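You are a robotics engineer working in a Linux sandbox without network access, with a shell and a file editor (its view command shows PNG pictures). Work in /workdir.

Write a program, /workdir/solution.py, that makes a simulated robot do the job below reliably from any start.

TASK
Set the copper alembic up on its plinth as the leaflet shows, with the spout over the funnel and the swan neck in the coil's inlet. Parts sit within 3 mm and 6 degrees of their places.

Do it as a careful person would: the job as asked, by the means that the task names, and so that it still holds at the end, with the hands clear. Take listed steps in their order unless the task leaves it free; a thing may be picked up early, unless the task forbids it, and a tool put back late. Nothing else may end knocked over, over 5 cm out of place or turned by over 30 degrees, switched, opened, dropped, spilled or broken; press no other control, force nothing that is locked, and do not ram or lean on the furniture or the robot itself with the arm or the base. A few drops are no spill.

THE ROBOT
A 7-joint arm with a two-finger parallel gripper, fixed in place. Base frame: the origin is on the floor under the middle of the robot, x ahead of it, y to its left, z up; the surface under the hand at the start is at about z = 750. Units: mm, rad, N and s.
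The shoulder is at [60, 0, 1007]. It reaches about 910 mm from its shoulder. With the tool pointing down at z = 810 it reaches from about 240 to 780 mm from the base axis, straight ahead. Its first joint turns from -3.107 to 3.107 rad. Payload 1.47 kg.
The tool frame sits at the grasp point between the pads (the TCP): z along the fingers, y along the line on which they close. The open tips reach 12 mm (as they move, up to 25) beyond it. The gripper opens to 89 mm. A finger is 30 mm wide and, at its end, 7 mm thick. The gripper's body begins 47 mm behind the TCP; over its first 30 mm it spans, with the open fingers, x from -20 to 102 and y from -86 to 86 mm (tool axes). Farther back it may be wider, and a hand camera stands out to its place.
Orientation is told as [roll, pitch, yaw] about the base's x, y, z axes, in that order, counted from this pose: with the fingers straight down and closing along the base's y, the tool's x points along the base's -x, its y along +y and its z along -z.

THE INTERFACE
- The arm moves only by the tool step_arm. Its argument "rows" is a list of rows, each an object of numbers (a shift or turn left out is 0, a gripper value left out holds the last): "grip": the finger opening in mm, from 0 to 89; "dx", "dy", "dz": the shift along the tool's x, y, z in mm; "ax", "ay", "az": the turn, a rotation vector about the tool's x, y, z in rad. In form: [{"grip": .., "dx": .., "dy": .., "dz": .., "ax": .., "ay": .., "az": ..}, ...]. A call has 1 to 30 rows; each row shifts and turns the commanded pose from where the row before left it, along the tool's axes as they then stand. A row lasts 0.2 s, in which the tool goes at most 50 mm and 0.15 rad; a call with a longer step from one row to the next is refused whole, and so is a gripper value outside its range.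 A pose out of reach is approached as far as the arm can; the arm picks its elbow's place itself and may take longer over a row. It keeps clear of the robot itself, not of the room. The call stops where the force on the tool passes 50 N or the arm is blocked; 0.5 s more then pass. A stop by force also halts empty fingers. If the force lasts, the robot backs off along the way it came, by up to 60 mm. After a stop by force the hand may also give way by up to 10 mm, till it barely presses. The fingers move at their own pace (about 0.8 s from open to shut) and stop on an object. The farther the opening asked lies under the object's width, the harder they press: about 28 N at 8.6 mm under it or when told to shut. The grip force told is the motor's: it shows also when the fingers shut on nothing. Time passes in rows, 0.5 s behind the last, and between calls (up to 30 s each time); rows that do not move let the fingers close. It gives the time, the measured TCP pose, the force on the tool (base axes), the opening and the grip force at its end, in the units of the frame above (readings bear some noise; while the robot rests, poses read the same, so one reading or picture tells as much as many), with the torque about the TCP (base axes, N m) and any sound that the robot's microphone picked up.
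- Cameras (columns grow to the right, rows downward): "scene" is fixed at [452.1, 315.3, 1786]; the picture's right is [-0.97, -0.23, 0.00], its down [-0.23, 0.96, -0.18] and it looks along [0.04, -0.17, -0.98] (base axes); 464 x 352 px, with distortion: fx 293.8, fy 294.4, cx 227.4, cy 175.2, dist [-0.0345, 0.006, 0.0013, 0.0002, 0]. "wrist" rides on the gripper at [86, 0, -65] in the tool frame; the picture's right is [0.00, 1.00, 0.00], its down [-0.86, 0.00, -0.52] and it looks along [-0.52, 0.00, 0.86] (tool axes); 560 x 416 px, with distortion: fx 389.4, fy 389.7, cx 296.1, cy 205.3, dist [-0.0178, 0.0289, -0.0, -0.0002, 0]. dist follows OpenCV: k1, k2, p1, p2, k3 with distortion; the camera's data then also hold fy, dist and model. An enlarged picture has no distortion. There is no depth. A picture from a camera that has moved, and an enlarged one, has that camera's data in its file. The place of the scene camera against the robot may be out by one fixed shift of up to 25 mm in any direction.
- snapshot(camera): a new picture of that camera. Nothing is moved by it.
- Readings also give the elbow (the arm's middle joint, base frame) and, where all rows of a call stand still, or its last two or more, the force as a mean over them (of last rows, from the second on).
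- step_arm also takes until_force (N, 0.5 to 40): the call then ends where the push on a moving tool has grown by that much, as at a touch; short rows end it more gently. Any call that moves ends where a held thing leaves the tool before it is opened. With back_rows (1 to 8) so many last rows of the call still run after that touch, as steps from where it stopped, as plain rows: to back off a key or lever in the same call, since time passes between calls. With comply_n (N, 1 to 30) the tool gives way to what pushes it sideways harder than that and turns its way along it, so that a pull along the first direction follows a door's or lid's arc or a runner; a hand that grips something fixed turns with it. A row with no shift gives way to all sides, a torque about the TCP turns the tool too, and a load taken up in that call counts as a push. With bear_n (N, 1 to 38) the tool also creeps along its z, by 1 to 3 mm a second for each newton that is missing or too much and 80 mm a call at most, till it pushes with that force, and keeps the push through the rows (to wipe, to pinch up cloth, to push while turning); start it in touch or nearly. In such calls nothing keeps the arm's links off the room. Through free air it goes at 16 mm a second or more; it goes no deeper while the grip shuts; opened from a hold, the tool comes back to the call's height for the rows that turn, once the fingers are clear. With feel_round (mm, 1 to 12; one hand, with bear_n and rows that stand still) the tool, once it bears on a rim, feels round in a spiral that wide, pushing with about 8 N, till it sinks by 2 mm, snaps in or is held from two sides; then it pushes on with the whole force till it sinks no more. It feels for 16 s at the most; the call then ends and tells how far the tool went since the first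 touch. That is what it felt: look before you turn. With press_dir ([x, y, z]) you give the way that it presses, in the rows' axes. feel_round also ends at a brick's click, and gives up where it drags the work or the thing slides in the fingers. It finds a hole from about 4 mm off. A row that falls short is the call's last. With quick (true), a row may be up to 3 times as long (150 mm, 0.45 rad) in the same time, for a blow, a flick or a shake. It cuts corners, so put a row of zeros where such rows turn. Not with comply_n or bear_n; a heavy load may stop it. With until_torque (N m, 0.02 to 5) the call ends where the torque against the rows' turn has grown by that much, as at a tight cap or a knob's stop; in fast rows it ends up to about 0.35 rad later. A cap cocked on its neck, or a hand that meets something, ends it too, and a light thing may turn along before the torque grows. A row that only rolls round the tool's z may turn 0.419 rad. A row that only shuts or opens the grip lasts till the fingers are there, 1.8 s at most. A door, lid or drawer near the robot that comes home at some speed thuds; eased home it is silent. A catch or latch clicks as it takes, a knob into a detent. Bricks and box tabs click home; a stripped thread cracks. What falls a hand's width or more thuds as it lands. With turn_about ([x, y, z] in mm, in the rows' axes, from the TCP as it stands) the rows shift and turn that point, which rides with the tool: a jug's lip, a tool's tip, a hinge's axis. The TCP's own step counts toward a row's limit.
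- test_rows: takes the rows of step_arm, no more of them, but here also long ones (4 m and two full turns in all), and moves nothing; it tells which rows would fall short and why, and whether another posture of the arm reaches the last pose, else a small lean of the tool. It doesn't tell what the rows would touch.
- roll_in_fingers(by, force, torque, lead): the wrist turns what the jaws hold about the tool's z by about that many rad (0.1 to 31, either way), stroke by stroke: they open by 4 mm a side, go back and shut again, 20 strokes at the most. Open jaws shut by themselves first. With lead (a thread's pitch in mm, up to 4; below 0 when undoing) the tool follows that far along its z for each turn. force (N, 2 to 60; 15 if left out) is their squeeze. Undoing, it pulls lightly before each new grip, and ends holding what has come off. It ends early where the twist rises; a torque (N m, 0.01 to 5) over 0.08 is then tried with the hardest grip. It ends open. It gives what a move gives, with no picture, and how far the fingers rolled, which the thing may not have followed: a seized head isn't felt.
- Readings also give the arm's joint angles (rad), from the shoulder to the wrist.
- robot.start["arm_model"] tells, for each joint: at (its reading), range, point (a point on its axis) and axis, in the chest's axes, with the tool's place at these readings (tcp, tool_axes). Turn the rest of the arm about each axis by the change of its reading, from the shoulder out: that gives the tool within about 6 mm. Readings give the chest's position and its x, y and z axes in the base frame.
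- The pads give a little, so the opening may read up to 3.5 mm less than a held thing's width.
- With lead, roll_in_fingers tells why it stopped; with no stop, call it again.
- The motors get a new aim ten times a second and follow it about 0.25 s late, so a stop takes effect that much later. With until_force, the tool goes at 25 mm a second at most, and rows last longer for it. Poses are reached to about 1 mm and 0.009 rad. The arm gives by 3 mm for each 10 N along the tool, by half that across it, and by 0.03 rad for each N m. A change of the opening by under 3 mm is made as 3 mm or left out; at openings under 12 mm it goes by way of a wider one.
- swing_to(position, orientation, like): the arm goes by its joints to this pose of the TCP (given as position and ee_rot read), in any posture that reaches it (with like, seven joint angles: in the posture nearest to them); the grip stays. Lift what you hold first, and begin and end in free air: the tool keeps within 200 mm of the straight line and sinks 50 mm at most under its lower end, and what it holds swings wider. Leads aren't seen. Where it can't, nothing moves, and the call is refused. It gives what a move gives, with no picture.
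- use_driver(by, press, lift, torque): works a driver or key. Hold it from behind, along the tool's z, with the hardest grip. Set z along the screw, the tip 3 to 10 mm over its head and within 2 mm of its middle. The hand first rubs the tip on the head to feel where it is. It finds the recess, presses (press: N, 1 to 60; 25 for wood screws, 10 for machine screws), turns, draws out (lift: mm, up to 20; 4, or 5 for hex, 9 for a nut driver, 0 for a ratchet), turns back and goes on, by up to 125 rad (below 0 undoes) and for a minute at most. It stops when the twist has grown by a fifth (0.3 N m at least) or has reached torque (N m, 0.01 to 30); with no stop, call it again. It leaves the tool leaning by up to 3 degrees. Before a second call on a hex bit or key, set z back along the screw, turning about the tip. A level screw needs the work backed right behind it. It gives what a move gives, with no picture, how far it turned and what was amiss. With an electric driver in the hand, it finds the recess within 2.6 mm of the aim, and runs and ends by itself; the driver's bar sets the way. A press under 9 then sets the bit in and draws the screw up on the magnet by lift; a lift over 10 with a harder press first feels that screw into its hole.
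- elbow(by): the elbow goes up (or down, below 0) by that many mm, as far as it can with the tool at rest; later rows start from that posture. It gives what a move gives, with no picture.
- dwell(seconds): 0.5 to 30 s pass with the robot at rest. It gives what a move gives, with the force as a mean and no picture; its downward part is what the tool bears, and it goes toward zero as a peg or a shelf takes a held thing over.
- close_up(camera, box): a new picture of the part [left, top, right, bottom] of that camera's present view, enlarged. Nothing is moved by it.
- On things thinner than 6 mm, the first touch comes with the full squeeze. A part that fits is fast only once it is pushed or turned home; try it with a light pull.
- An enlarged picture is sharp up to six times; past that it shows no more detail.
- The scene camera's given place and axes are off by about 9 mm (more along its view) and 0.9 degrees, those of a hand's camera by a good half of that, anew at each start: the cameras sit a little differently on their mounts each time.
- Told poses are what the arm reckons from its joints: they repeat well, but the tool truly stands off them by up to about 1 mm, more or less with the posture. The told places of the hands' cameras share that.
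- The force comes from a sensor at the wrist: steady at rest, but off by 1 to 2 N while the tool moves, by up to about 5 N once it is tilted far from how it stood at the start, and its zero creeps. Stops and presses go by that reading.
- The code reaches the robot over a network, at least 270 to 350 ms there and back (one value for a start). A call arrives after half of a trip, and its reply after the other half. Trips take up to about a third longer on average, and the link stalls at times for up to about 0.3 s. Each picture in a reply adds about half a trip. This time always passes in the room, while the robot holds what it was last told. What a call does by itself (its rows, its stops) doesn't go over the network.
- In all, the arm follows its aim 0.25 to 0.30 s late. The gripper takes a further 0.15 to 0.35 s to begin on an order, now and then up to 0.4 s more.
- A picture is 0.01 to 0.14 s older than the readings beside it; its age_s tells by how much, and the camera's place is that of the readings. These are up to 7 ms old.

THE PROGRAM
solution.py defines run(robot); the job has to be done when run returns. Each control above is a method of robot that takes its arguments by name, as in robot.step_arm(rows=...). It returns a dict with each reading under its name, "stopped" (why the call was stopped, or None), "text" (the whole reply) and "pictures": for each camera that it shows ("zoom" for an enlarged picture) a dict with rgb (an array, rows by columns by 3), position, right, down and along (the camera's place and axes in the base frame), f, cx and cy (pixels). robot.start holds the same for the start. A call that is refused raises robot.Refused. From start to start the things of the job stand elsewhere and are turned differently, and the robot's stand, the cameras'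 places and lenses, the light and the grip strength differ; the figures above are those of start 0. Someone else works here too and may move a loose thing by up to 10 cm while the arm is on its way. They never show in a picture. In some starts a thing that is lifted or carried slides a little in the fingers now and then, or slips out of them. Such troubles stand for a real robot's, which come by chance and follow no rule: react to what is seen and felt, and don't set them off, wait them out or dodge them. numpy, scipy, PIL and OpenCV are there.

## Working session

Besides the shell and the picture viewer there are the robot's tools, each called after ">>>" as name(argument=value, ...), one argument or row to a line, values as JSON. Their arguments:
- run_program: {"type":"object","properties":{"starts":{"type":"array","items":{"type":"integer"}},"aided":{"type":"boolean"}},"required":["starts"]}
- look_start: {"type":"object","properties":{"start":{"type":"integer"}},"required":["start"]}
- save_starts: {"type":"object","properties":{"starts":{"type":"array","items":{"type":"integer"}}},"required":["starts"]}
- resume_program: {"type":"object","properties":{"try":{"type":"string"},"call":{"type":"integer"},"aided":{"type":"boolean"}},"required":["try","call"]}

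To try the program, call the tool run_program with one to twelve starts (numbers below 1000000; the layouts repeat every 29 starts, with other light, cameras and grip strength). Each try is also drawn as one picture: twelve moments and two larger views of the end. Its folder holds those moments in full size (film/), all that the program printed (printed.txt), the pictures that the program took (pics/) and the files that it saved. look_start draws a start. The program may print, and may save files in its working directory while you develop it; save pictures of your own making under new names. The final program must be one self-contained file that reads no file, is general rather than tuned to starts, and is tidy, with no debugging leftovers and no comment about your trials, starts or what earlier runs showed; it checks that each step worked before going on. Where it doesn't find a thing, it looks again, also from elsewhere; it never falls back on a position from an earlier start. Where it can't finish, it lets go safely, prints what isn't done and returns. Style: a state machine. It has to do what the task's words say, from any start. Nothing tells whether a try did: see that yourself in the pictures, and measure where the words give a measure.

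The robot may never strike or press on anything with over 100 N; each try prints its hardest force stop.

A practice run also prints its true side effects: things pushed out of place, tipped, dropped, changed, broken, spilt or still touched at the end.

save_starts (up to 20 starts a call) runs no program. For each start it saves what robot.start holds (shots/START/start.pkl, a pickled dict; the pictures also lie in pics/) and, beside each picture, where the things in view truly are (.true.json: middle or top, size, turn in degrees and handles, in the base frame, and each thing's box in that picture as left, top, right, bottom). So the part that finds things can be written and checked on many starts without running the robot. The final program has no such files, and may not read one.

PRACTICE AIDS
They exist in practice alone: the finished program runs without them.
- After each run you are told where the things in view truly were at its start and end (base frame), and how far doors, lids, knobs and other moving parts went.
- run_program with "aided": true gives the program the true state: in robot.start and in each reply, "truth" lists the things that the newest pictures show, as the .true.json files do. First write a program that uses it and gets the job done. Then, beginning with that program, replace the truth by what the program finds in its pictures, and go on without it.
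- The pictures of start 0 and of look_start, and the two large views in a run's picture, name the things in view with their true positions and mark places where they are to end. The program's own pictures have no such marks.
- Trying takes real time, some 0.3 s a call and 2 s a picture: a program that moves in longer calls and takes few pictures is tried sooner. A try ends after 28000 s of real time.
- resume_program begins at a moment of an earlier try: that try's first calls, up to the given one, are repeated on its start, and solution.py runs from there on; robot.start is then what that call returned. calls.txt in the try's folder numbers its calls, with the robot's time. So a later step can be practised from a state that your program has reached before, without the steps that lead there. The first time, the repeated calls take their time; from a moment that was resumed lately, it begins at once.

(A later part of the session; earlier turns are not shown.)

```bash
cd /workdir && cat src/l_skills.py
```

```text
# --------------------------------------------------------- moving and looking

BACK = shift(0, 0, -BACK_OFF)
PLAIN, SURE, ABSENT = 0.58, 0.52, 0.27  # shares of a part's edges that its pictures show


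def least_support(part):
    """The share of a part's edges that close pictures show at the least where it truly is."""
    return 0.3 if part.faint else 0.4


def best_fit(fits):
    """Of some (pose, fit) pairs, the one that the pictures support best."""
    return max(fits, key=lambda found: found[1].support)


class Skills:
    """What the robot knows, and the ways of moving and looking that the states share."""

    def __init__(self, robot):
        self.robot, self.arm = robot, Arm(robot)
        self.scene = self.mat = None
        self.part = self.transfer = None
        self.grasped, self.clearness = None, 0.0  # the part's pose in the tool's frame, and how well it showed
        self.lost = {}  # the last known points of the parts that have to be searched for
        self.doubtful, self.mirages = set(), []
        self.attempts = Counter()

    def attempt(self, what, limit):
        """Count an attempt; tell whether it is within its limit."""
        self.attempts[what] += 1
        return self.attempts[what] <= limit

    def travel(self, tool, load=None):
        """Go to a pose: by swings of the joints where the hand is empty and they are free, else along rows."""
        arm, space = self.arm, self.scene.space(self.part if load else None)
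        if not load and (legs := space.route(np.array(arm.reading["joint angles"]), tool, arm.opening)):
            with suppress(self.robot.Refused):
                for leg in legs:
                    arm.swing(leg[-1])
                return
        legs = space.route(solve_arm(arm.aim)[0][0], tool, self.transfer.width if load else arm.opening, load)
        if not legs:
            raise NoWay("no free way")
        arm.follow(legs)

    def withdraw(self):
        """Open the hand, draw it back from whatever it is at, and raise it over the loose parts."""
        arm, space = self.arm, self.scene.space()
        if arm.opening == 0 and arm.gap > 3:
            arm.grip(min(OPEN, round(arm.gap) + SLACK))
        for tool in (arm.aim @ BACK, raised(arm.aim @ BACK, max(0, TABLE_HEIGHT + 110 - arm.aim[2, 3]))):
            if space.room(tool, arm.opening) > min(8, space.room(arm.aim, arm.opening)):
                arm.feel(tool, 10, 5)

    def visit(self, target, tools):
        """A list with a picture of a point from the first free one of some tool poses; empty if there is none."""
        space = self.scene.space()

        def free(tool):
            eye = (tool @ CAMERA)[:3, 3]
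            return space.room(tool, OPEN) > TRAVEL_ROOM and space.line_room(eye, target + 100 * unit(eye - target)) > 20

        for tool in itertools.islice(filter(free, tools), 3):
            with suppress(NoWay):
                self.travel(tool)
                self.arm.grip(OPEN)
                return [self.arm.look()]
        return []

    def views_of(self, targets, distance, angles=((0.54, 0.0),)):
        """Pictures of some points, each from some (lean, roll) angles."""
        return [view for target in targets for lean, roll in angles
                for view in self.visit(target, vantages(target, distance, lean, roll))]

    def close_views(self, target):
        """Pictures of a point from two sides, taken from as near as there is room for."""
        views = []
        for distance, roll in itertools.product((200, 260, 330), (1.0, 2.4)):
            if len(views) < 2:
                views += self.views_of([target], distance, ((0.2, -roll), (0.2, roll)))
        return views

    def board_views(self, spots):
        """Wide pictures of some spots, given in the board's frame."""
        return self.views_of([apply(self.scene.board, (*spot, MAT_Z)) for spot in spots], 430)

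    def square_on(self, views, frame, cosine):
        """The picture that looks best along a frame's z axis; a new one is added if none does so well enough."""
        def squareness(camera):
            return abs(facing(frame, camera[:3, 3]))

        if max(squareness(view.pose) for view in views) < cosine:
            tools = np.concatenate([vantages(frame[:3, 3], 190, lean, roll)
                                    for lean in (0.2, 1.0) for roll in (-2.4, -1.2, 0, 1.2, 2.4)])
            tools = sorted(tools, key=lambda tool: -min(np.sqrt(cosine), squareness(tool @ CAMERA)))
            views += self.visit(frame[:3, 3], tools)
        return max(views, key=lambda view: squareness(view.pose))

    def sightings(self, views, parts, strictness=1.0):
        """Look for some parts among all that is known of the others."""
        if not views:
            return []
        scene, survey = self.scene, Survey(views, self.scene.board, self.mat)
        survey.explain(*scene.things()[0], 8)
        survey.explain(RINGS, scene.plinth, 1)
        survey.explain(HOLDERS, scene.board, 0)
        for name in scene.places.keys() - {part.name for part in parts}:
            survey.explain(PARTS[name].shape, scene.places[name])
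        return survey.find(parts, strictness, self.mirages)

    def perched(self, part):
        """A list with a sighting of a part that has come down on its seat, true or askew; empty if there is none."""
        def slid(guess):
            scores = sum(edginess(view, part.shape, guess, slides) for view in views)
            return np.max(scores), pose(slides[np.argmax(scores)]) @ guess

        seat, slides = self.scene.seat(part), ground_grid(np.eye(4), (-24, -24), (24.1, 24.1), 1.5, 0).reshape(-1, 3)
        views = self.views_of([apply(seat, part.shape.middle)], 240, ((0.7, -0.8), (0.7, 0.8)))
        perches = (0, 0), (0, part.sink), (0.2, min(part.sink, 12)), (0.2, part.sink), (0.5, part.sink + 8)
        guesses = [raised(turn(tilt * heading(angle), seat[:3, 3]) @ seat, height) @ spun
                   for tilt, height in perches for angle in np.arange(6 if tilt else 1) * np.pi / 3
                   for spun in spins(6 if part.folds == 1 and not part.flat else 1)]
        guesses = [seat, *(guess for _, guess in sorted(map(slid, guesses), key=lambda found: -found[0])[:10])]
        place, fit = best_fit(self.refit(views, part, guess, (3, 3, 3, 0.12, 0.12, 0.3), (3, 1.8, 1))
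                              for guess in guesses)
        shown = fit.support > least_support(part) and self.stands_out(views, part, place) > SURE
        return [Sighting(part, place, fit.support)] if shown else []

    def note(self, sightings):
        for seen in sightings:
            self.scene.places[seen.part.name] = seen.place
            self.lost.pop(seen.part.name, None)
            if seen.doubtful:
                self.doubtful.add(seen.part.name)

    def lose(self, part):
        self.lost[part.name] = self.scene.places.pop(part.name)[:3, 3]
        print(f"The {part.name} is not where it was.")

    def dismiss(self, part):
        """Give a part's place up as a mistaken one."""
        self.mirages.append(apply(self.scene.places[part.name], part.shape.centroid))
        self.lose(part)

    def refit(self, views, part, guess, leeway, blurs):
        """Fit a part to pictures in which the other things may hide some of it."""
        return fit_pose(views, part.shape, guess, leeway, blurs, others=self.scene.things(part)[1:])

    def stands_out(self, views, part, place):
        """How well pictures show a part by edges that are not those of the things round it."""
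        return own_support(views, part.shape, place, self.scene.things(part)[1:])

    def locate(self, views, part, guess):
        """A part's exact pose from close pictures, and its fit."""
        place, fit = best_fit(self.refit(views, part, start, (3, 3, 2, 0.08, 0.08, 0.1), (3, 1.8, 1, 0.6))
                              for start in guess @ spins(18)[:3 if part.name == "stove ring" else 1])
        if part.name == "coil" and fit.support > ABSENT:
            view = self.square_on(views, place @ shift(0, 0, 46), 0.985)
            place, fit = self.refit(views, part, fit_spoke(view, place), (1, 1, 1, 0.03, 0.03, 0.01), (1.5, 0.6))
            place = fit_spoke(view, place)
        if part.name == "bucket" and fit.support > ABSENT:
            place, fit = self.refit(views, part, fit_spout(views, place), (1, 1, 1, 0.03, 0.03, 0.03), (1.5, 0.6))
        return place, fit

    def faced(self, views, part, place):
        """The thermometer's pose with its face on the side that has the ticks."""
        view = self.square_on(views, place @ DIAL, 0.6)
        places = [self.refit(views, part, turned, (1, 1, 1, 0.04, 0.04, 0.06), (1.5, 0.8, 0.5))[0]
                  for turned in place @ spins(2)]
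        ticks = max(tick_contrast(view, fitted @ DIAL) for fitted in places) > 0.003
        return max(places, key=lambda fitted: facing(fitted @ DIAL, view.pose[:3, 3]) * (1 if ticks else -1))

    def check_others(self, views, part):
        """Make sure that the other loose parts in the pictures are still where they were."""
        scene = self.scene
        for other in scene.to_do():
            if other is not part and other.name in scene.places:
                middle = apply(scene.places[other.name], other.shape.middle)
                showing = [view for view in views if view.covers(view.project(middle), 15)
                           and not view.screened(middle[None], scene.things(other)[3:])[0]]
                if showing:
                    fit = self.refit(showing, other, scene.places[other.name], (2, 2, 1, 0.05, 0.05, 0.05), (2, 1))[1]
                    if fit.length > 60 and fit.support < ABSENT and self.attempt(("missed", other.name), 2):
                        self.lose(other)

    def look_at_load(self, leeway, search=True):
        """Take a picture and find in it how the part sits in the fingers; search: also if it has rolled or slid far."""
        arm, part = self.arm, self.part
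        if not self.holding():
            raise Setback(f"the {part.name} has left the fingers")
        view = arm.look()
        riding = copy.copy(view)
        riding.pose = CAMERA @ arm.mount
        others = [(other, inverse(arm.aim) @ place) for other, place in self.scene.things(part)[1:]]
        pads = (fingertip(arm.gap) - 9) * Z

        def fitted(guess, leeway, blurs=(1.2, 0.6, 0.35), spacing=1.5):
            leeway = np.maximum(leeway, (0, 0, 0, *part.play))
            return fit_pose([riding], part.shape, guess, leeway, blurs, spacing, others, pads)

        def ranked(fits):
            return sorted((found for found in fits if found[1].length > 0.5 * fit.length),
                          key=lambda found: -found[1].support)

        def bettered(fits, margin):
            better = [found for found in ranked(fits) if found[1].support > margin * fit.support]
            return better[0] if better else (self.grasped, fit)

        self.grasped, fit = fitted(self.grasped, leeway, (2.5, 1.2, 0.6, 0.35))
        if search and any(part.play):
            rolls = [turn(roll * unit(part.grips[0].line), part.grips[0].middle) for roll in (-0.25, -0.13, 0.13, 0.25)]
            self.grasped, fit = bettered([fitted(self.grasped @ roll, leeway) for roll in rolls], 1.06)
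        if search and fit.support < 0.87 * self.clearness:
            slides = [nudge((x, 0, z, 0, tilt, 0))
                      for x, z, tilt in itertools.product((-7, 0, 7), (-7, 0, 7, 14), (-0.25, 0, 0.25))]
            rough = ranked(fitted(slide @ self.grasped, (5, 0.7, 5, 0.03, 0.15, 0.03), (2.5, 1.2), 3.0)
                           for slide in slides)
            fine = [fitted(place, (1.5, 0.7, 1.5, 0.02, 0.04, 0.02)) for place, _ in rough[:4]]
            self.grasped, fit = bettered(fine, 1.27)
        if search:
            self.clearness = fit.support
            if fit.support < ABSENT:
                raise Setback(f"the {part.name} cannot be made out in the fingers")
        view.screens.append((part.shape, inverse(riding.pose) @ self.grasped))
        return view

    def holding(self):
        return self.grasped is not None and self.arm.laden and self.arm.gap > max(3, self.transfer.width - 12)

    def has_slid(self):
        """Whether the part sits in the fingers so differently that the way to its target has to be planned anew."""
        slide = self.grasped @ self.transfer.hold
        return np.linalg.norm(slide[:3, 3]) > 4 or np.linalg.norm(turn_between(np.eye(4), slide)) > 0.07

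    def reroute(self, resort):
        """Choose where to put the part down, held as it now is."""
        transfer = self.scene.landing(self.part, self.transfer, inverse(self.grasped), resort)
        if transfer is None:
            raise Setback(f"there is nowhere to put the {self.part.name}")
        self.transfer = transfer

    def centre(self, place):
        """Slide a part that has gone home towards the middle of its seat, so that the plays do not add up."""
        away = (self.scene.seat(self.part) - place)[:3, 3] * (1, 1, 0)
        if self.scene.near_seat(self.part, place) and np.linalg.norm(away) > 3 * PLAY:
            self.arm.trim(pose(unit(away) * min(np.linalg.norm(away), 1.3)) @ self.arm.aim)

    def apparent_target(self, views):
        """The transfer's target, moved to where the pictures show what is to bear the part."""
        scene, part, target = self.scene, self.part, self.transfer.target
        if not self.transfer.goal.sink:
            return target
        if not scene.near_seat(part, target):
            return fit_group(views, [(HOLDERS, scene.board)], target[:3, 3], scene.things(part)[3:])[0] @ target
        scene.register(views, part)
        for bearer in map(PARTS.get, part.bearers):
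            scene.places[bearer.name], _ = self.refit(views, bearer, scene.places[bearer.name],
                                                      (0.4, 0.4, 0.15, 0.003, 0.003, 0.003), (0.8, 0.4))
        return scene.borne(part) @ nearest_alike(part, scene.seat(part), target)
```

>>> run_program(
  starts=[1047,1060,1061,1062,1063,1064,1065,1066,1067,1068,1069,1070],
)

```text
start 1047: the program ran to its end; ended at 933 s after 501 calls; force stops 0; side effects: none; picture: runs/032_start1047/film.png
truly, at the start (base frame, mm): spirit burner middle [856.0, 120.0, 770.0], turned -178.0 degrees; stove ring middle [422.0, 379.0, 783.0], turned 161.0 degrees; copper boiler middle [580.0, 319.0, 792.0], turned 14.0 degrees; copper column middle [371.0, 38.0, 779.0], turned 40.0 degrees; petal sieve middle [597.0, 218.0, 786.0], turned -121.0 degrees; onion helmet middle [457.0, 145.0, 789.0], turned -115.0 degrees; cooler pedestal middle [612.0, -330.0, 802.0], turned -3.0 degrees; receiver phial middle [408.0, -63.0, 785.0], turned 7.0 degrees; phial funnel middle [370.0, 232.0, 767.0], turned -164.0 degrees; cooling bucket middle [503.0, -235.0, 790.0], turned 174.0 degrees; cooling coil middle [406.0, -186.0, 796.0], turned -144.0 degrees; swan neck pipe middle [679.0, -248.0, 801.0], turned -90.0 degrees; dial thermometer middle [464.0, -370.0, 765.0], turned -173.0 degrees
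truly, at the end (base frame, mm): spirit burner middle [604.0, 91.0, 793.0], turned 19.0 degrees; stove ring middle [604.0, 90.0, 799.0], turned 150.0 degrees; copper boiler middle [604.0, 91.0, 853.0], turned -1.0 degrees; copper column middle [603.0, 91.0, 903.0], turned 41.0 degrees; onion helmet middle [603.0, 91.0, 949.0], turned 6.0 degrees; cooler pedestal middle [604.0, -50.0, 816.0], turned 23.0 degrees; receiver phial middle [604.0, -108.0, 799.0], turned -53.0 degrees; phial funnel middle [604.0, -108.0, 830.0], turned 83.0 degrees; cooling bucket middle [604.0, -67.0, 885.0], turned -90.0 degrees; cooling coil middle [603.0, -50.0, 899.0], turned -89.0 degrees; swan neck pipe middle [603.0, 23.0, 965.0], turned -90.0 degrees; dial thermometer middle [603.0, 90.0, 1012.0], turned -90.0 degrees; alembic kit board middle [556.0, 0.0, 783.0], turned -90.0 degrees; walnut plinth middle [604.0, 0.0, 769.0], turned -90.0 degrees; alembic leaflet middle [872.0, -197.0, 883.0], turned -92.0 degrees
grasp: the arm stopped: stopped in row 5: the held thing left the tool; the commanded pose is now the measured one
The burner is not where it was.
grasp: the arm stopped: stopped in row 9: the held thing left the tool; the commanded pose is now the measured one
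The column is not where it was.
The alembic is set up.

start 1060: the program ran to its end; ended at 873 s after 451 calls; force stops 0; side effects: none; picture: runs/032_start1060/film.png
truly, at the start (base frame, mm): spirit burner middle [537.0, 315.0, 779.0], turned -71.0 degrees; stove ring middle [513.0, 245.0, 785.0], turned -90.0 degrees; copper boiler middle [676.0, 304.0, 792.0], turned -4.0 degrees; copper column middle [439.0, 224.0, 783.0], turned 67.0 degrees; petal sieve middle [424.0, 107.0, 783.0], turned 14.0 degrees; onion helmet middle [507.0, 8.0, 789.0], turned 29.0 degrees; cooler pedestal middle [643.0, -358.0, 802.0], turned 79.0 degrees; receiver phial middle [563.0, 102.0, 785.0], turned 6.0 degrees; phial funnel middle [417.0, -329.0, 767.0], turned -65.0 degrees; cooling bucket middle [502.0, -415.0, 790.0], turned -125.0 degrees; cooling coil middle [676.0, -245.0, 796.0], turned 163.0 degrees; swan neck pipe middle [729.0, -298.0, 801.0], turned -90.0 degrees; dial thermometer middle [464.0, -132.0, 765.0], turned 179.0 degrees; alembic kit board middle [606.0, -50.0, 783.0], turned -90.0 degrees; walnut plinth middle [654.0, -50.0, 769.0], turned -90.0 degrees
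truly, at the end (base frame, mm): spirit burner middle [654.0, 40.0, 793.0], turned 5.0 degrees; stove ring middle [653.0, 41.0, 799.0], turned -90.0 degrees; copper boiler middle [653.0, 40.0, 853.0], turned -34.0 degrees; copper column middle [653.0, 41.0, 903.0], turned 52.0 degrees; onion helmet middle [653.0, 40.0, 949.0], turned 148.0 degrees; cooler pedestal middle [653.0, -100.0, 816.0], turned 138.0 degrees; receiver phial middle [654.0, -157.0, 799.0], turned 172.0 degrees; phial funnel middle [654.0, -158.0, 830.0], turned -129.0 degrees; cooling bucket middle [654.0, -117.0, 885.0], turned -90.0 degrees; cooling coil middle [654.0, -100.0, 899.0], turned -89.0 degrees; swan neck pipe middle [654.0, -28.0, 965.0], turned -90.0 degrees; dial thermometer middle [654.0, 40.0, 1012.0], turned -90.0 degrees; alembic kit board middle [606.0, -50.0, 783.0], turned -90.0 degrees; walnut plinth middle [654.0, -50.0, 769.0], turned -90.0 degrees; alembic leaflet middle [921.0, -174.0, 883.0], turned -89.0 degrees
The alembic is set up.

start 1061: the program ran to its end; ended at 971 s after 537 calls; force stops 0; side effects: none; picture: runs/032_start1061/film.png
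truly, at the start (base frame, mm): spirit burner middle [496.0, 432.0, 776.0], turned -76.0 degrees; stove ring middle [409.0, 345.0, 785.0], turned 111.0 degrees; copper boiler middle [711.0, 352.0, 792.0], turned -163.0 degrees; copper column middle [580.0, 381.0, 783.0], turned -41.0 degrees; petal sieve middle [406.0, 197.0, 786.0], turned 103.0 degrees; onion helmet middle [707.0, 178.0, 789.0], turned 49.0 degrees; cooler pedestal middle [619.0, -181.0, 802.0], turned -64.0 degrees; receiver phial middle [483.0, -25.0, 785.0], turned 79.0 degrees; phial funnel middle [462.0, 146.0, 776.0], turned -93.0 degrees; cooling bucket middle [438.0, -238.0, 790.0], turned 20.0 degrees; cooling coil middle [534.0, -347.0, 787.0], turned 104.0 degrees; swan neck pipe middle [679.0, -198.0, 801.0], turned -90.0 degrees; dial thermometer middle [438.0, -157.0, 765.0], turned -79.0 degrees
truly, at the end (base frame, mm): spirit burner middle [603.0, 140.0, 793.0], turned -107.0 degrees; stove ring middle [604.0, 141.0, 799.0], turned 90.0 degrees; copper boiler middle [605.0, 140.0, 853.0], turned -70.0 degrees; copper column middle [604.0, 140.0, 903.0], turned -59.0 degrees; onion helmet middle [604.0, 140.0, 949.0], turned 49.0 degrees; cooler pedestal middle [604.0, 0.0, 816.0], turned -49.0 degrees; receiver phial middle [604.0, -58.0, 799.0], turned -41.0 degrees; phial funnel middle [604.0, -58.0, 830.0], turned 180.0 degrees; cooling bucket middle [604.0, -17.0, 885.0], turned -90.0 degrees; cooling coil middle [603.0, 0.0, 899.0], turned -89.0 degrees; swan neck pipe middle [604.0, 72.0, 965.0], turned -90.0 degrees; dial thermometer middle [604.0, 139.0, 1012.0], turned -90.0 degrees; alembic kit board middle [556.0, 50.0, 783.0], turned -90.0 degrees; walnut plinth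 middle [604.0, 50.0, 769.0], turned -90.0 degrees
grasp: the burner cannot be made out in the fingers
The burner is not where it was.
grasp: the arm stopped: stopped in row 5: the held thing left the tool; the commanded pose is now the measured one
The boiler is not where it was.
grasp: the arm stopped: stopped in row 5: the held thing left the tool; the commanded pose is now the measured one
The bucket is not where it was.
The alembic is set up.

start 1062: the program ran to its end; ended at 890 s after 490 calls; force stops 0; side effects: none; picture: runs/032_start1062/film.png
truly, at the start (base frame, mm): spirit burner middle [746.0, 300.0, 770.0], turned -142.0 degrees; stove ring middle [447.0, 345.0, 785.0], turned -59.0 degrees; copper boiler middle [584.0, 338.0, 792.0], turned -124.0 degrees; copper column middle [758.0, 157.0, 774.0], turned 15.0 degrees; petal sieve middle [430.0, -6.0, 786.0], turned -146.0 degrees; onion helmet middle [509.0, 196.0, 789.0], turned -144.0 degrees; cooler pedestal middle [502.0, -268.0, 802.0], turned -47.0 degrees; receiver phial middle [367.0, 149.0, 776.0], turned 48.0 degrees; phial funnel middle [375.0, 219.0, 760.0], turned 52.0 degrees; cooling bucket middle [473.0, -376.0, 790.0], turned -69.0 degrees; cooling coil middle [617.0, -278.0, 796.0], turned -135.0 degrees; swan neck pipe middle [679.0, -248.0, 801.0], turned -90.0 degrees; dial thermometer middle [597.0, -359.0, 765.0], turned 144.0 degrees; alembic kit board middle [556.0, 0.0, 783.0], turned -90.0 degrees; walnut plinth middle [603.0, 0.0, 769.0], turned -90.0 degrees
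truly, at the end (base frame, mm): spirit burner middle [603.0, 90.0, 793.0], turned 68.0 degrees; stove ring middle [603.0, 90.0, 799.0], turned -90.0 degrees; copper boiler middle [603.0, 90.0, 853.0], turned -139.0 degrees; copper column middle [603.0, 90.0, 903.0], turned 15.0 degrees; onion helmet middle [603.0, 89.0, 949.0], turned -40.0 degrees; cooler pedestal middle [603.0, -50.0, 816.0], turned -17.0 degrees; receiver phial middle [604.0, -107.0, 799.0], turned -56.0 degrees; phial funnel middle [604.0, -108.0, 830.0], turned 37.0 degrees; cooling bucket middle [604.0, -67.0, 885.0], turned -90.0 degrees; cooling coil middle [603.0, -50.0, 899.0], turned -90.0 degrees; swan neck pipe middle [603.0, 22.0, 965.0], turned -91.0 degrees; dial thermometer middle [604.0, 90.0, 1012.0], turned -90.0 degrees; alembic kit board middle [556.0, 0.0, 783.0], turned -90.0 degrees; walnut plinth middle [604.0, 0.0, 769.0], turned -90.0 degrees
carry: the arm stopped: stopped in row 10: the held thing left the tool; the commanded pose is now the measured one
The funnel is not where it was.
The alembic is set up.

start 1063: the program ran to its end; ended at 861 s after 459 calls; force stops 0; side effects: none; picture: runs/032_start1063/film.png
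truly, at the start (base frame, mm): spirit burner middle [575.0, 416.0, 779.0], turned 126.0 degrees; stove ring middle [487.0, 405.0, 785.0], turned -118.0 degrees; copper boiler middle [698.0, 401.0, 792.0], turned -101.0 degrees; copper column middle [370.0, 367.0, 779.0], turned -102.0 degrees; petal sieve middle [522.0, 301.0, 786.0], turned 99.0 degrees; onion helmet middle [710.0, 252.0, 789.0], turned -155.0 degrees; cooler pedestal middle [588.0, -169.0, 802.0], turned -66.0 degrees; receiver phial middle [369.0, -49.0, 776.0], turned 75.0 degrees; phial funnel middle [613.0, -257.0, 776.0], turned 112.0 degrees; cooling bucket middle [472.0, -269.0, 790.0], turned -28.0 degrees; cooling coil middle [395.0, 114.0, 796.0], turned 40.0 degrees; swan neck pipe middle [679.0, -148.0, 801.0], turned -90.0 degrees; dial thermometer middle [381.0, -226.0, 772.0], turned 39.0 degrees
truly, at the end (base frame, mm): stove ring middle [605.0, 190.0, 799.0], turned -149.0 degrees; copper boiler middle [605.0, 191.0, 853.0], turned -147.0 degrees; copper column middle [604.0, 190.0, 903.0], turned -147.0 degrees; onion helmet middle [604.0, 191.0, 949.0], turned -163.0 degrees; cooler pedestal middle [604.0, 50.0, 816.0], turned -51.0 degrees; receiver phial middle [604.0, -7.0, 799.0], turned 15.0 degrees; phial funnel middle [604.0, -7.0, 830.0], turned 66.0 degrees; cooling bucket middle [604.0, 33.0, 885.0], turned -90.0 degrees; cooling coil middle [603.0, 50.0, 899.0], turned -89.0 degrees; swan neck pipe middle [603.0, 122.0, 965.0], turned -90.0 degrees; dial thermometer middle [604.0, 190.0, 1012.0], turned -90.0 degrees; alembic kit board middle [556.0, 100.0, 783.0], turned -90.0 degrees; walnut plinth middle [603.0, 100.0, 769.0], turned -90.0 degrees
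carry: the arm stopped: stopped in row 10: the held thing left the tool; the commanded pose is now the measured one
The thermometer is not where it was.
The alembic is set up.

start 1064: the program ran to its end; ended at 826 s after 436 calls; force stops 0; side effects: none; picture: runs/032_start1064/film.png
truly, at the start (base frame, mm): spirit burner middle [455.0, -14.0, 779.0], turned -92.0 degrees; stove ring middle [413.0, 395.0, 785.0], turned -90.0 degrees; copper boiler middle [522.0, 414.0, 792.0], turned 160.0 degrees; copper column middle [317.0, 414.0, 778.0], turned -167.0 degrees; petal sieve middle [447.0, 223.0, 786.0], turned -161.0 degrees; onion helmet middle [662.0, 240.0, 789.0], turned -23.0 degrees; cooler pedestal middle [540.0, -111.0, 802.0], turned -91.0 degrees; receiver phial middle [476.0, -179.0, 785.0], turned 75.0 degrees; phial funnel middle [441.0, -122.0, 776.0], turned 84.0 degrees; cooling bucket middle [537.0, -278.0, 790.0], turned -141.0 degrees; cooling coil middle [434.0, 56.0, 796.0], turned 12.0 degrees; swan neck pipe middle [629.0, -148.0, 801.0], turned -90.0 degrees; dial thermometer middle [349.0, -10.0, 765.0], turned 176.0 degrees
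truly, at the end (base frame, mm): stove ring middle [553.0, 191.0, 799.0], turned -89.0 degrees; copper boiler middle [553.0, 190.0, 853.0], turned 130.0 degrees; copper column middle [553.0, 190.0, 903.0], turned 179.0 degrees; onion helmet middle [553.0, 190.0, 949.0], turned -22.0 degrees; cooler pedestal middle [554.0, 50.0, 816.0], turned -76.0 degrees; receiver phial middle [554.0, -8.0, 799.0], turned 16.0 degrees; phial funnel middle [554.0, -8.0, 830.0], turned 40.0 degrees; cooling bucket middle [553.0, 33.0, 885.0], turned -91.0 degrees; cooling coil middle [553.0, 51.0, 899.0], turned -88.0 degrees; swan neck pipe middle [553.0, 122.0, 965.0], turned -90.0 degrees; dial thermometer middle [553.0, 190.0, 1012.0], turned -90.0 degrees; alembic kit board middle [506.0, 100.0, 783.0], turned -90.0 degrees; walnut plinth middle [553.0, 100.0, 769.0], turned -90.0 degrees; alembic leaflet middle [815.0, -68.0, 883.0], turned -96.0 degrees
The alembic is set up.

start 1065: the program ran to its end; ended at 842 s after 438 calls; force stops 0; side effects: none; picture: runs/032_start1065/film.png
truly, at the start (base frame, mm): spirit burner middle [635.0, 432.0, 776.0], turned -82.0 degrees; stove ring middle [560.0, 447.0, 781.0], turned -26.0 degrees; copper boiler middle [583.0, 323.0, 792.0], turned 5.0 degrees; copper column middle [822.0, 168.0, 774.0], turned -61.0 degrees; petal sieve middle [474.0, 114.0, 786.0], turned 19.0 degrees; onion helmet middle [759.0, 283.0, 789.0], turned -147.0 degrees; cooler pedestal middle [480.0, -291.0, 802.0], turned 111.0 degrees; receiver phial middle [570.0, 230.0, 785.0], turned 35.0 degrees; phial funnel middle [567.0, -317.0, 776.0], turned 179.0 degrees; cooling bucket middle [527.0, -45.0, 790.0],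 turned 140.0 degrees; cooling coil middle [647.0, -209.0, 796.0], turned 160.0 degrees; swan neck pipe middle [729.0, -198.0, 801.0], turned -90.0 degrees; dial thermometer middle [643.0, -300.0, 765.0], turned -46.0 degrees; alembic kit board middle [606.0, 50.0, 783.0], turned -90.0 degrees; walnut plinth middle [653.0, 50.0, 769.0], turned -90.0 degrees
truly, at the end (base frame, mm): stove ring middle [653.0, 140.0, 799.0], turned -30.0 degrees; copper boiler middle [653.0, 140.0, 853.0], turned -10.0 degrees; copper column middle [653.0, 141.0, 903.0], turned -105.0 degrees; onion helmet middle [653.0, 141.0, 949.0], turned -162.0 degrees; cooler pedestal middle [654.0, 1.0, 816.0], turned 141.0 degrees; receiver phial middle [653.0, -57.0, 799.0], turned -70.0 degrees; phial funnel middle [654.0, -58.0, 830.0], turned 134.0 degrees; cooling bucket middle [653.0, -16.0, 885.0], turned -91.0 degrees; cooling coil middle [654.0, 0.0, 899.0], turned -89.0 degrees; swan neck pipe middle [653.0, 72.0, 965.0], turned -90.0 degrees; dial thermometer middle [654.0, 140.0, 1012.0], turned -90.0 degrees; alembic kit board middle [606.0, 50.0, 783.0], turned -90.0 degrees; walnut plinth middle [654.0, 50.0, 769.0], turned -90.0 degrees
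The alembic is set up.

start 1066: the program ran to its end; ended at 938 s after 497 calls; force stops 0; side effects: none; picture: runs/032_start1066/film.png
truly, at the start (base frame, mm): spirit burner middle [444.0, 57.0, 779.0], turned -101.0 degrees; stove ring middle [747.0, 186.0, 785.0], turned -137.0 degrees; copper boiler middle [639.0, 185.0, 792.0], turned -90.0 degrees; copper column middle [581.0, 302.0, 774.0], turned 162.0 degrees; petal sieve middle [416.0, -43.0, 782.0], turned -22.0 degrees; onion helmet middle [547.0, 177.0, 789.0], turned 69.0 degrees; cooler pedestal middle [565.0, -396.0, 802.0], turned 7.0 degrees; receiver phial middle [659.0, -332.0, 785.0], turned 104.0 degrees; phial funnel middle [508.0, -112.0, 776.0], turned -5.0 degrees; cooling bucket middle [478.0, -399.0, 790.0], turned 106.0 degrees; cooling coil middle [463.0, -278.0, 796.0], turned -33.0 degrees; swan neck pipe middle [728.0, -348.0, 801.0], turned -90.0 degrees; dial thermometer middle [452.0, -173.0, 765.0], turned 124.0 degrees; alembic kit board middle [606.0, -100.0, 783.0], turned -90.0 degrees; walnut plinth middle [653.0, -100.0, 769.0], turned -90.0 degrees
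truly, at the end (base frame, mm): spirit burner middle [653.0, -11.0, 793.0], turned -102.0 degrees; stove ring middle [654.0, -10.0, 799.0], turned -90.0 degrees; copper boiler middle [653.0, -10.0, 853.0], turned -105.0 degrees; copper column middle [654.0, -10.0, 903.0], turned 162.0 degrees; onion helmet middle [655.0, -10.0, 949.0], turned -4.0 degrees; cooler pedestal middle [653.0, -150.0, 816.0], turned 37.0 degrees; receiver phial middle [654.0, -207.0, 799.0], turned 179.0 degrees; phial funnel middle [654.0, -208.0, 830.0], turned -82.0 degrees; cooling bucket middle [654.0, -167.0, 885.0], turned -90.0 degrees; cooling coil middle [653.0, -150.0, 899.0], turned -88.0 degrees; swan neck pipe middle [654.0, -78.0, 965.0], turned -90.0 degrees; dial thermometer middle [654.0, -10.0, 1012.0], turned -90.0 degrees; alembic kit board middle [606.0, -100.0, 783.0], turned -90.0 degrees; walnut plinth middle [654.0, -100.0, 769.0], turned -90.0 degrees
carry: the arm stopped: stopped in row 10: the held thing left the tool; the commanded pose is now the measured one
The helmet is not where it was.
The alembic is set up.

start 1067: the program ran to its end; ended at 796 s after 438 calls; force stops 0; side effects: none; picture: runs/032_start1067/film.png
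truly, at the start (base frame, mm): spirit burner middle [315.0, 334.0, 779.0], turned -130.0 degrees; stove ring middle [89.0, 404.0, 785.0], turned -146.0 degrees; copper boiler middle [168.0, 501.0, 792.0], turned -128.0 degrees; copper column middle [219.0, 598.0, 783.0], turned 42.0 degrees; petal sieve middle [246.0, 427.0, 786.0], turned -165.0 degrees; onion helmet middle [457.0, 527.0, 784.0], turned -134.0 degrees; cooler pedestal middle [636.0, 153.0, 802.0], turned -117.0 degrees; receiver phial middle [368.0, 245.0, 785.0], turned 104.0 degrees; phial funnel middle [337.0, 160.0, 776.0], turned -59.0 degrees; cooling bucket middle [671.0, -25.0, 783.0], turned -148.0 degrees; cooling coil middle [461.0, 59.0, 796.0], turned 18.0 degrees; swan neck pipe middle [690.0, 198.0, 801.0], turned -45.0 degrees; dial thermometer middle [721.0, 110.0, 765.0], turned -130.0 degrees
truly, at the end (base frame, mm): stove ring middle [398.0, 384.0, 799.0], turned -165.0 degrees; copper boiler middle [398.0, 383.0, 853.0], turned -157.0 degrees; copper column middle [399.0, 383.0, 903.0], turned 12.0 degrees; onion helmet middle [399.0, 384.0, 949.0], turned -134.0 degrees; cooler pedestal middle [498.0, 285.0, 816.0], turned -102.0 degrees; receiver phial middle [539.0, 244.0, 799.0], turned 15.0 degrees; phial funnel middle [539.0, 244.0, 830.0], turned -104.0 degrees; cooling bucket middle [510.0, 273.0, 885.0], turned -44.0 degrees; cooling coil middle [498.0, 285.0, 899.0], turned -45.0 degrees; swan neck pipe middle [447.0, 336.0, 965.0], turned -45.0 degrees; dial thermometer middle [399.0, 384.0, 1012.0], turned -45.0 degrees; walnut plinth middle [462.0, 321.0, 769.0], turned -45.0 degrees; alembic kit board middle [429.0, 287.0, 783.0], turned -45.0 degrees
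The alembic is set up.

start 1068: the program ran to its end; ended at 850 s after 459 calls; force stops 0; side effects: none; picture: runs/032_start1068/film.png
truly, at the start (base frame, mm): spirit burner middle [470.0, 136.0, 775.0], turned -67.0 degrees; stove ring middle [552.0, 387.0, 785.0], turned 17.0 degrees; copper boiler middle [512.0, 251.0, 792.0], turned 150.0 degrees; copper column middle [568.0, 20.0, 783.0], turned -118.0 degrees; petal sieve middle [469.0, -52.0, 782.0], turned -43.0 degrees; onion helmet middle [582.0, 116.0, 789.0], turned -140.0 degrees; cooler pedestal middle [683.0, -164.0, 802.0], turned -93.0 degrees; receiver phial middle [464.0, -248.0, 776.0], turned 73.0 degrees; phial funnel middle [600.0, -58.0, 776.0], turned 8.0 degrees; cooling bucket middle [713.0, -280.0, 790.0], turned -81.0 degrees; cooling coil middle [575.0, -142.0, 796.0], turned 24.0 degrees; swan neck pipe middle [779.0, -198.0, 801.0], turned -90.0 degrees; dial thermometer middle [814.0, -254.0, 765.0], turned -74.0 degrees
truly, at the end (base frame, mm): copper boiler middle [703.0, 141.0, 853.0], turned 135.0 degrees; copper column middle [703.0, 141.0, 903.0], turned 152.0 degrees; onion helmet middle [703.0, 140.0, 949.0], turned -65.0 degrees; cooler pedestal middle [704.0, 0.0, 816.0], turned -78.0 degrees; receiver phial middle [703.0, -57.0, 799.0], turned 13.0 degrees; phial funnel middle [703.0, -57.0, 830.0], turned -52.0 degrees; cooling bucket middle [703.0, -17.0, 885.0], turned -91.0 degrees; cooling coil middle [703.0, 1.0, 899.0], turned -88.0 degrees; swan neck pipe middle [703.0, 72.0, 965.0], turned -90.0 degrees; dial thermometer middle [703.0, 140.0, 1012.0], turned -90.0 degrees; walnut plinth middle [704.0, 50.0, 769.0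], turned -90.0 degrees; alembic kit board middle [656.0, 50.0, 783.0], turned -90.0 degrees
The alembic is set up.

start 1069: the program ran to its end; ended at 1741 s after 1033 calls; force stops 0; side effects: st gauge on the floor; picture: runs/032_start1069/film.png
truly, at the start (base frame, mm): spirit burner middle [415.0, -64.0, 770.0], turned 135.0 degrees; stove ring middle [557.0, 340.0, 781.0], turned 174.0 degrees; copper boiler middle [730.0, 244.0, 792.0], turned -58.0 degrees; copper column middle [552.0, -172.0, 783.0], turned -169.0 degrees; petal sieve middle [597.0, 193.0, 786.0], turned 32.0 degrees; onion helmet middle [493.0, 198.0, 789.0], turned 135.0 degrees; cooler pedestal middle [635.0, -446.0, 793.0], turned -98.0 degrees; receiver phial middle [669.0, -254.0, 785.0], turned -117.0 degrees; phial funnel middle [427.0, -255.0, 760.0], turned 137.0 degrees; cooling bucket middle [532.0, -419.0, 790.0], turned -121.0 degrees; cooling coil middle [418.0, -338.0, 792.0], turned -12.0 degrees; swan neck pipe middle [728.0, -298.0, 801.0], turned -90.0 degrees; dial thermometer middle [597.0, -292.0, 765.0], turned 72.0 degrees; alembic kit board middle [606.0, -50.0, 783.0], turned -90.0 degrees
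truly, at the end (base frame, mm): spirit burner middle [654.0, 39.0, 793.0], turned 75.0 degrees; stove ring middle [654.0, 40.0, 799.0], turned -90.0 degrees; copper boiler middle [654.0, 40.0, 853.0], turned -70.0 degrees; copper column middle [654.0, 40.0, 903.0], turned -154.0 degrees; onion helmet middle [654.0, 40.0, 949.0], turned -138.0 degrees; cooler pedestal middle [654.0, -100.0, 816.0], turned -23.0 degrees; receiver phial middle [654.0, -159.0, 799.0], turned 138.0 degrees; phial funnel middle [654.0, -158.0, 830.0], turned -51.0 degrees; cooling bucket middle [654.0, -117.0, 885.0], turned -90.0 degrees; cooling coil middle [654.0, -99.0, 899.0], turned -88.0 degrees; swan neck pipe middle [654.0, -27.0, 965.0], turned -90.0 degrees
grasp: the arm stopped: stopped in row 5: the held thing left the tool; the commanded pose is now the measured one
The burner is not where it was.
carry: the arm stopped: stopped in row 6: the held thing left the tool; the commanded pose is now the measured one
The boiler is not where it was.
carry: the arm stopped: stopped in row 7: the held thing left the tool; the commanded pose is now the measured one
The boiler is not where it was.
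carry: the arm stopped: stopped in row 20: the held thing left the tool; the commanded pose is now the measured one
The thermometer is not where it was.
The thermometer is not where it was.
The thermometer is not where it was.
The thermometer is not where it was.
The thermometer is not where it was.
The thermometer is not where it was.
The thermometer is not where it was.
The thermometer is not where it was.
The thermometer is not where it was.
The thermometer is not where it was.
The thermometer is not where it was.
The thermometer is not where it was.
The thermometer is not where it was.
The thermometer is not where it was.
Not on its seat: thermometer

start 1070: the program ran to its end; ended at 922 s after 481 calls; force stops 0; side effects: none; picture: runs/032_start1070/film.png
truly, at the start (base frame, mm): spirit burner middle [426.0, 20.0, 779.0], turned -20.0 degrees; stove ring middle [414.0, 222.0, 785.0], turned 60.0 degrees; copper boiler middle [584.0, 442.0, 792.0], turned 72.0 degrees; copper column middle [779.0, 391.0, 775.0], turned -82.0 degrees; petal sieve middle [372.0, -111.0, 782.0], turned 88.0 degrees; onion helmet middle [440.0, 129.0, 789.0], turned -41.0 degrees; cooler pedestal middle [537.0, -160.0, 802.0], turned 79.0 degrees; receiver phial middle [367.0, 382.0, 776.0], turned 172.0 degrees; phial funnel middle [690.0, -4.0, 776.0], turned 112.0 degrees; cooling bucket middle [417.0, -222.0, 790.0], turned -31.0 degrees; cooling coil middle [447.0, -129.0, 796.0], turned -105.0 degrees; swan neck pipe middle [679.0, -148.0, 801.0], turned -90.0 degrees; dial thermometer middle [534.0, -281.0, 760.0], turned 26.0 degrees; alembic kit board middle [556.0, 100.0, 783.0], turned -90.0 degrees; walnut plinth middle [603.0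, 100.0, 769.0], turned -90.0 degrees
truly, at the end (base frame, mm): stove ring middle [603.0, 190.0, 799.0], turned 31.0 degrees; copper boiler middle [604.0, 190.0, 853.0], turned 42.0 degrees; copper column middle [603.0, 191.0, 903.0], turned -177.0 degrees; onion helmet middle [603.0, 190.0, 949.0], turned 78.0 degrees; cooler pedestal middle [604.0, 50.0, 816.0], turned 94.0 degrees; receiver phial middle [604.0, -8.0, 799.0], turned 67.0 degrees; phial funnel middle [604.0, -8.0, 830.0], turned 7.0 degrees; cooling bucket middle [604.0, 33.0, 885.0], turned -90.0 degrees; cooling coil middle [604.0, 51.0, 899.0], turned -90.0 degrees; swan neck pipe middle [604.0, 123.0, 965.0], turned -90.0 degrees; dial thermometer middle [604.0, 191.0, 1012.0], turned -90.0 degrees; alembic kit board middle [556.0, 100.0, 783.0], turned -90.0 degrees; walnut plinth middle [604.0, 100.0, 769.0], turned -90.0 degrees
The alembic is set up.
```

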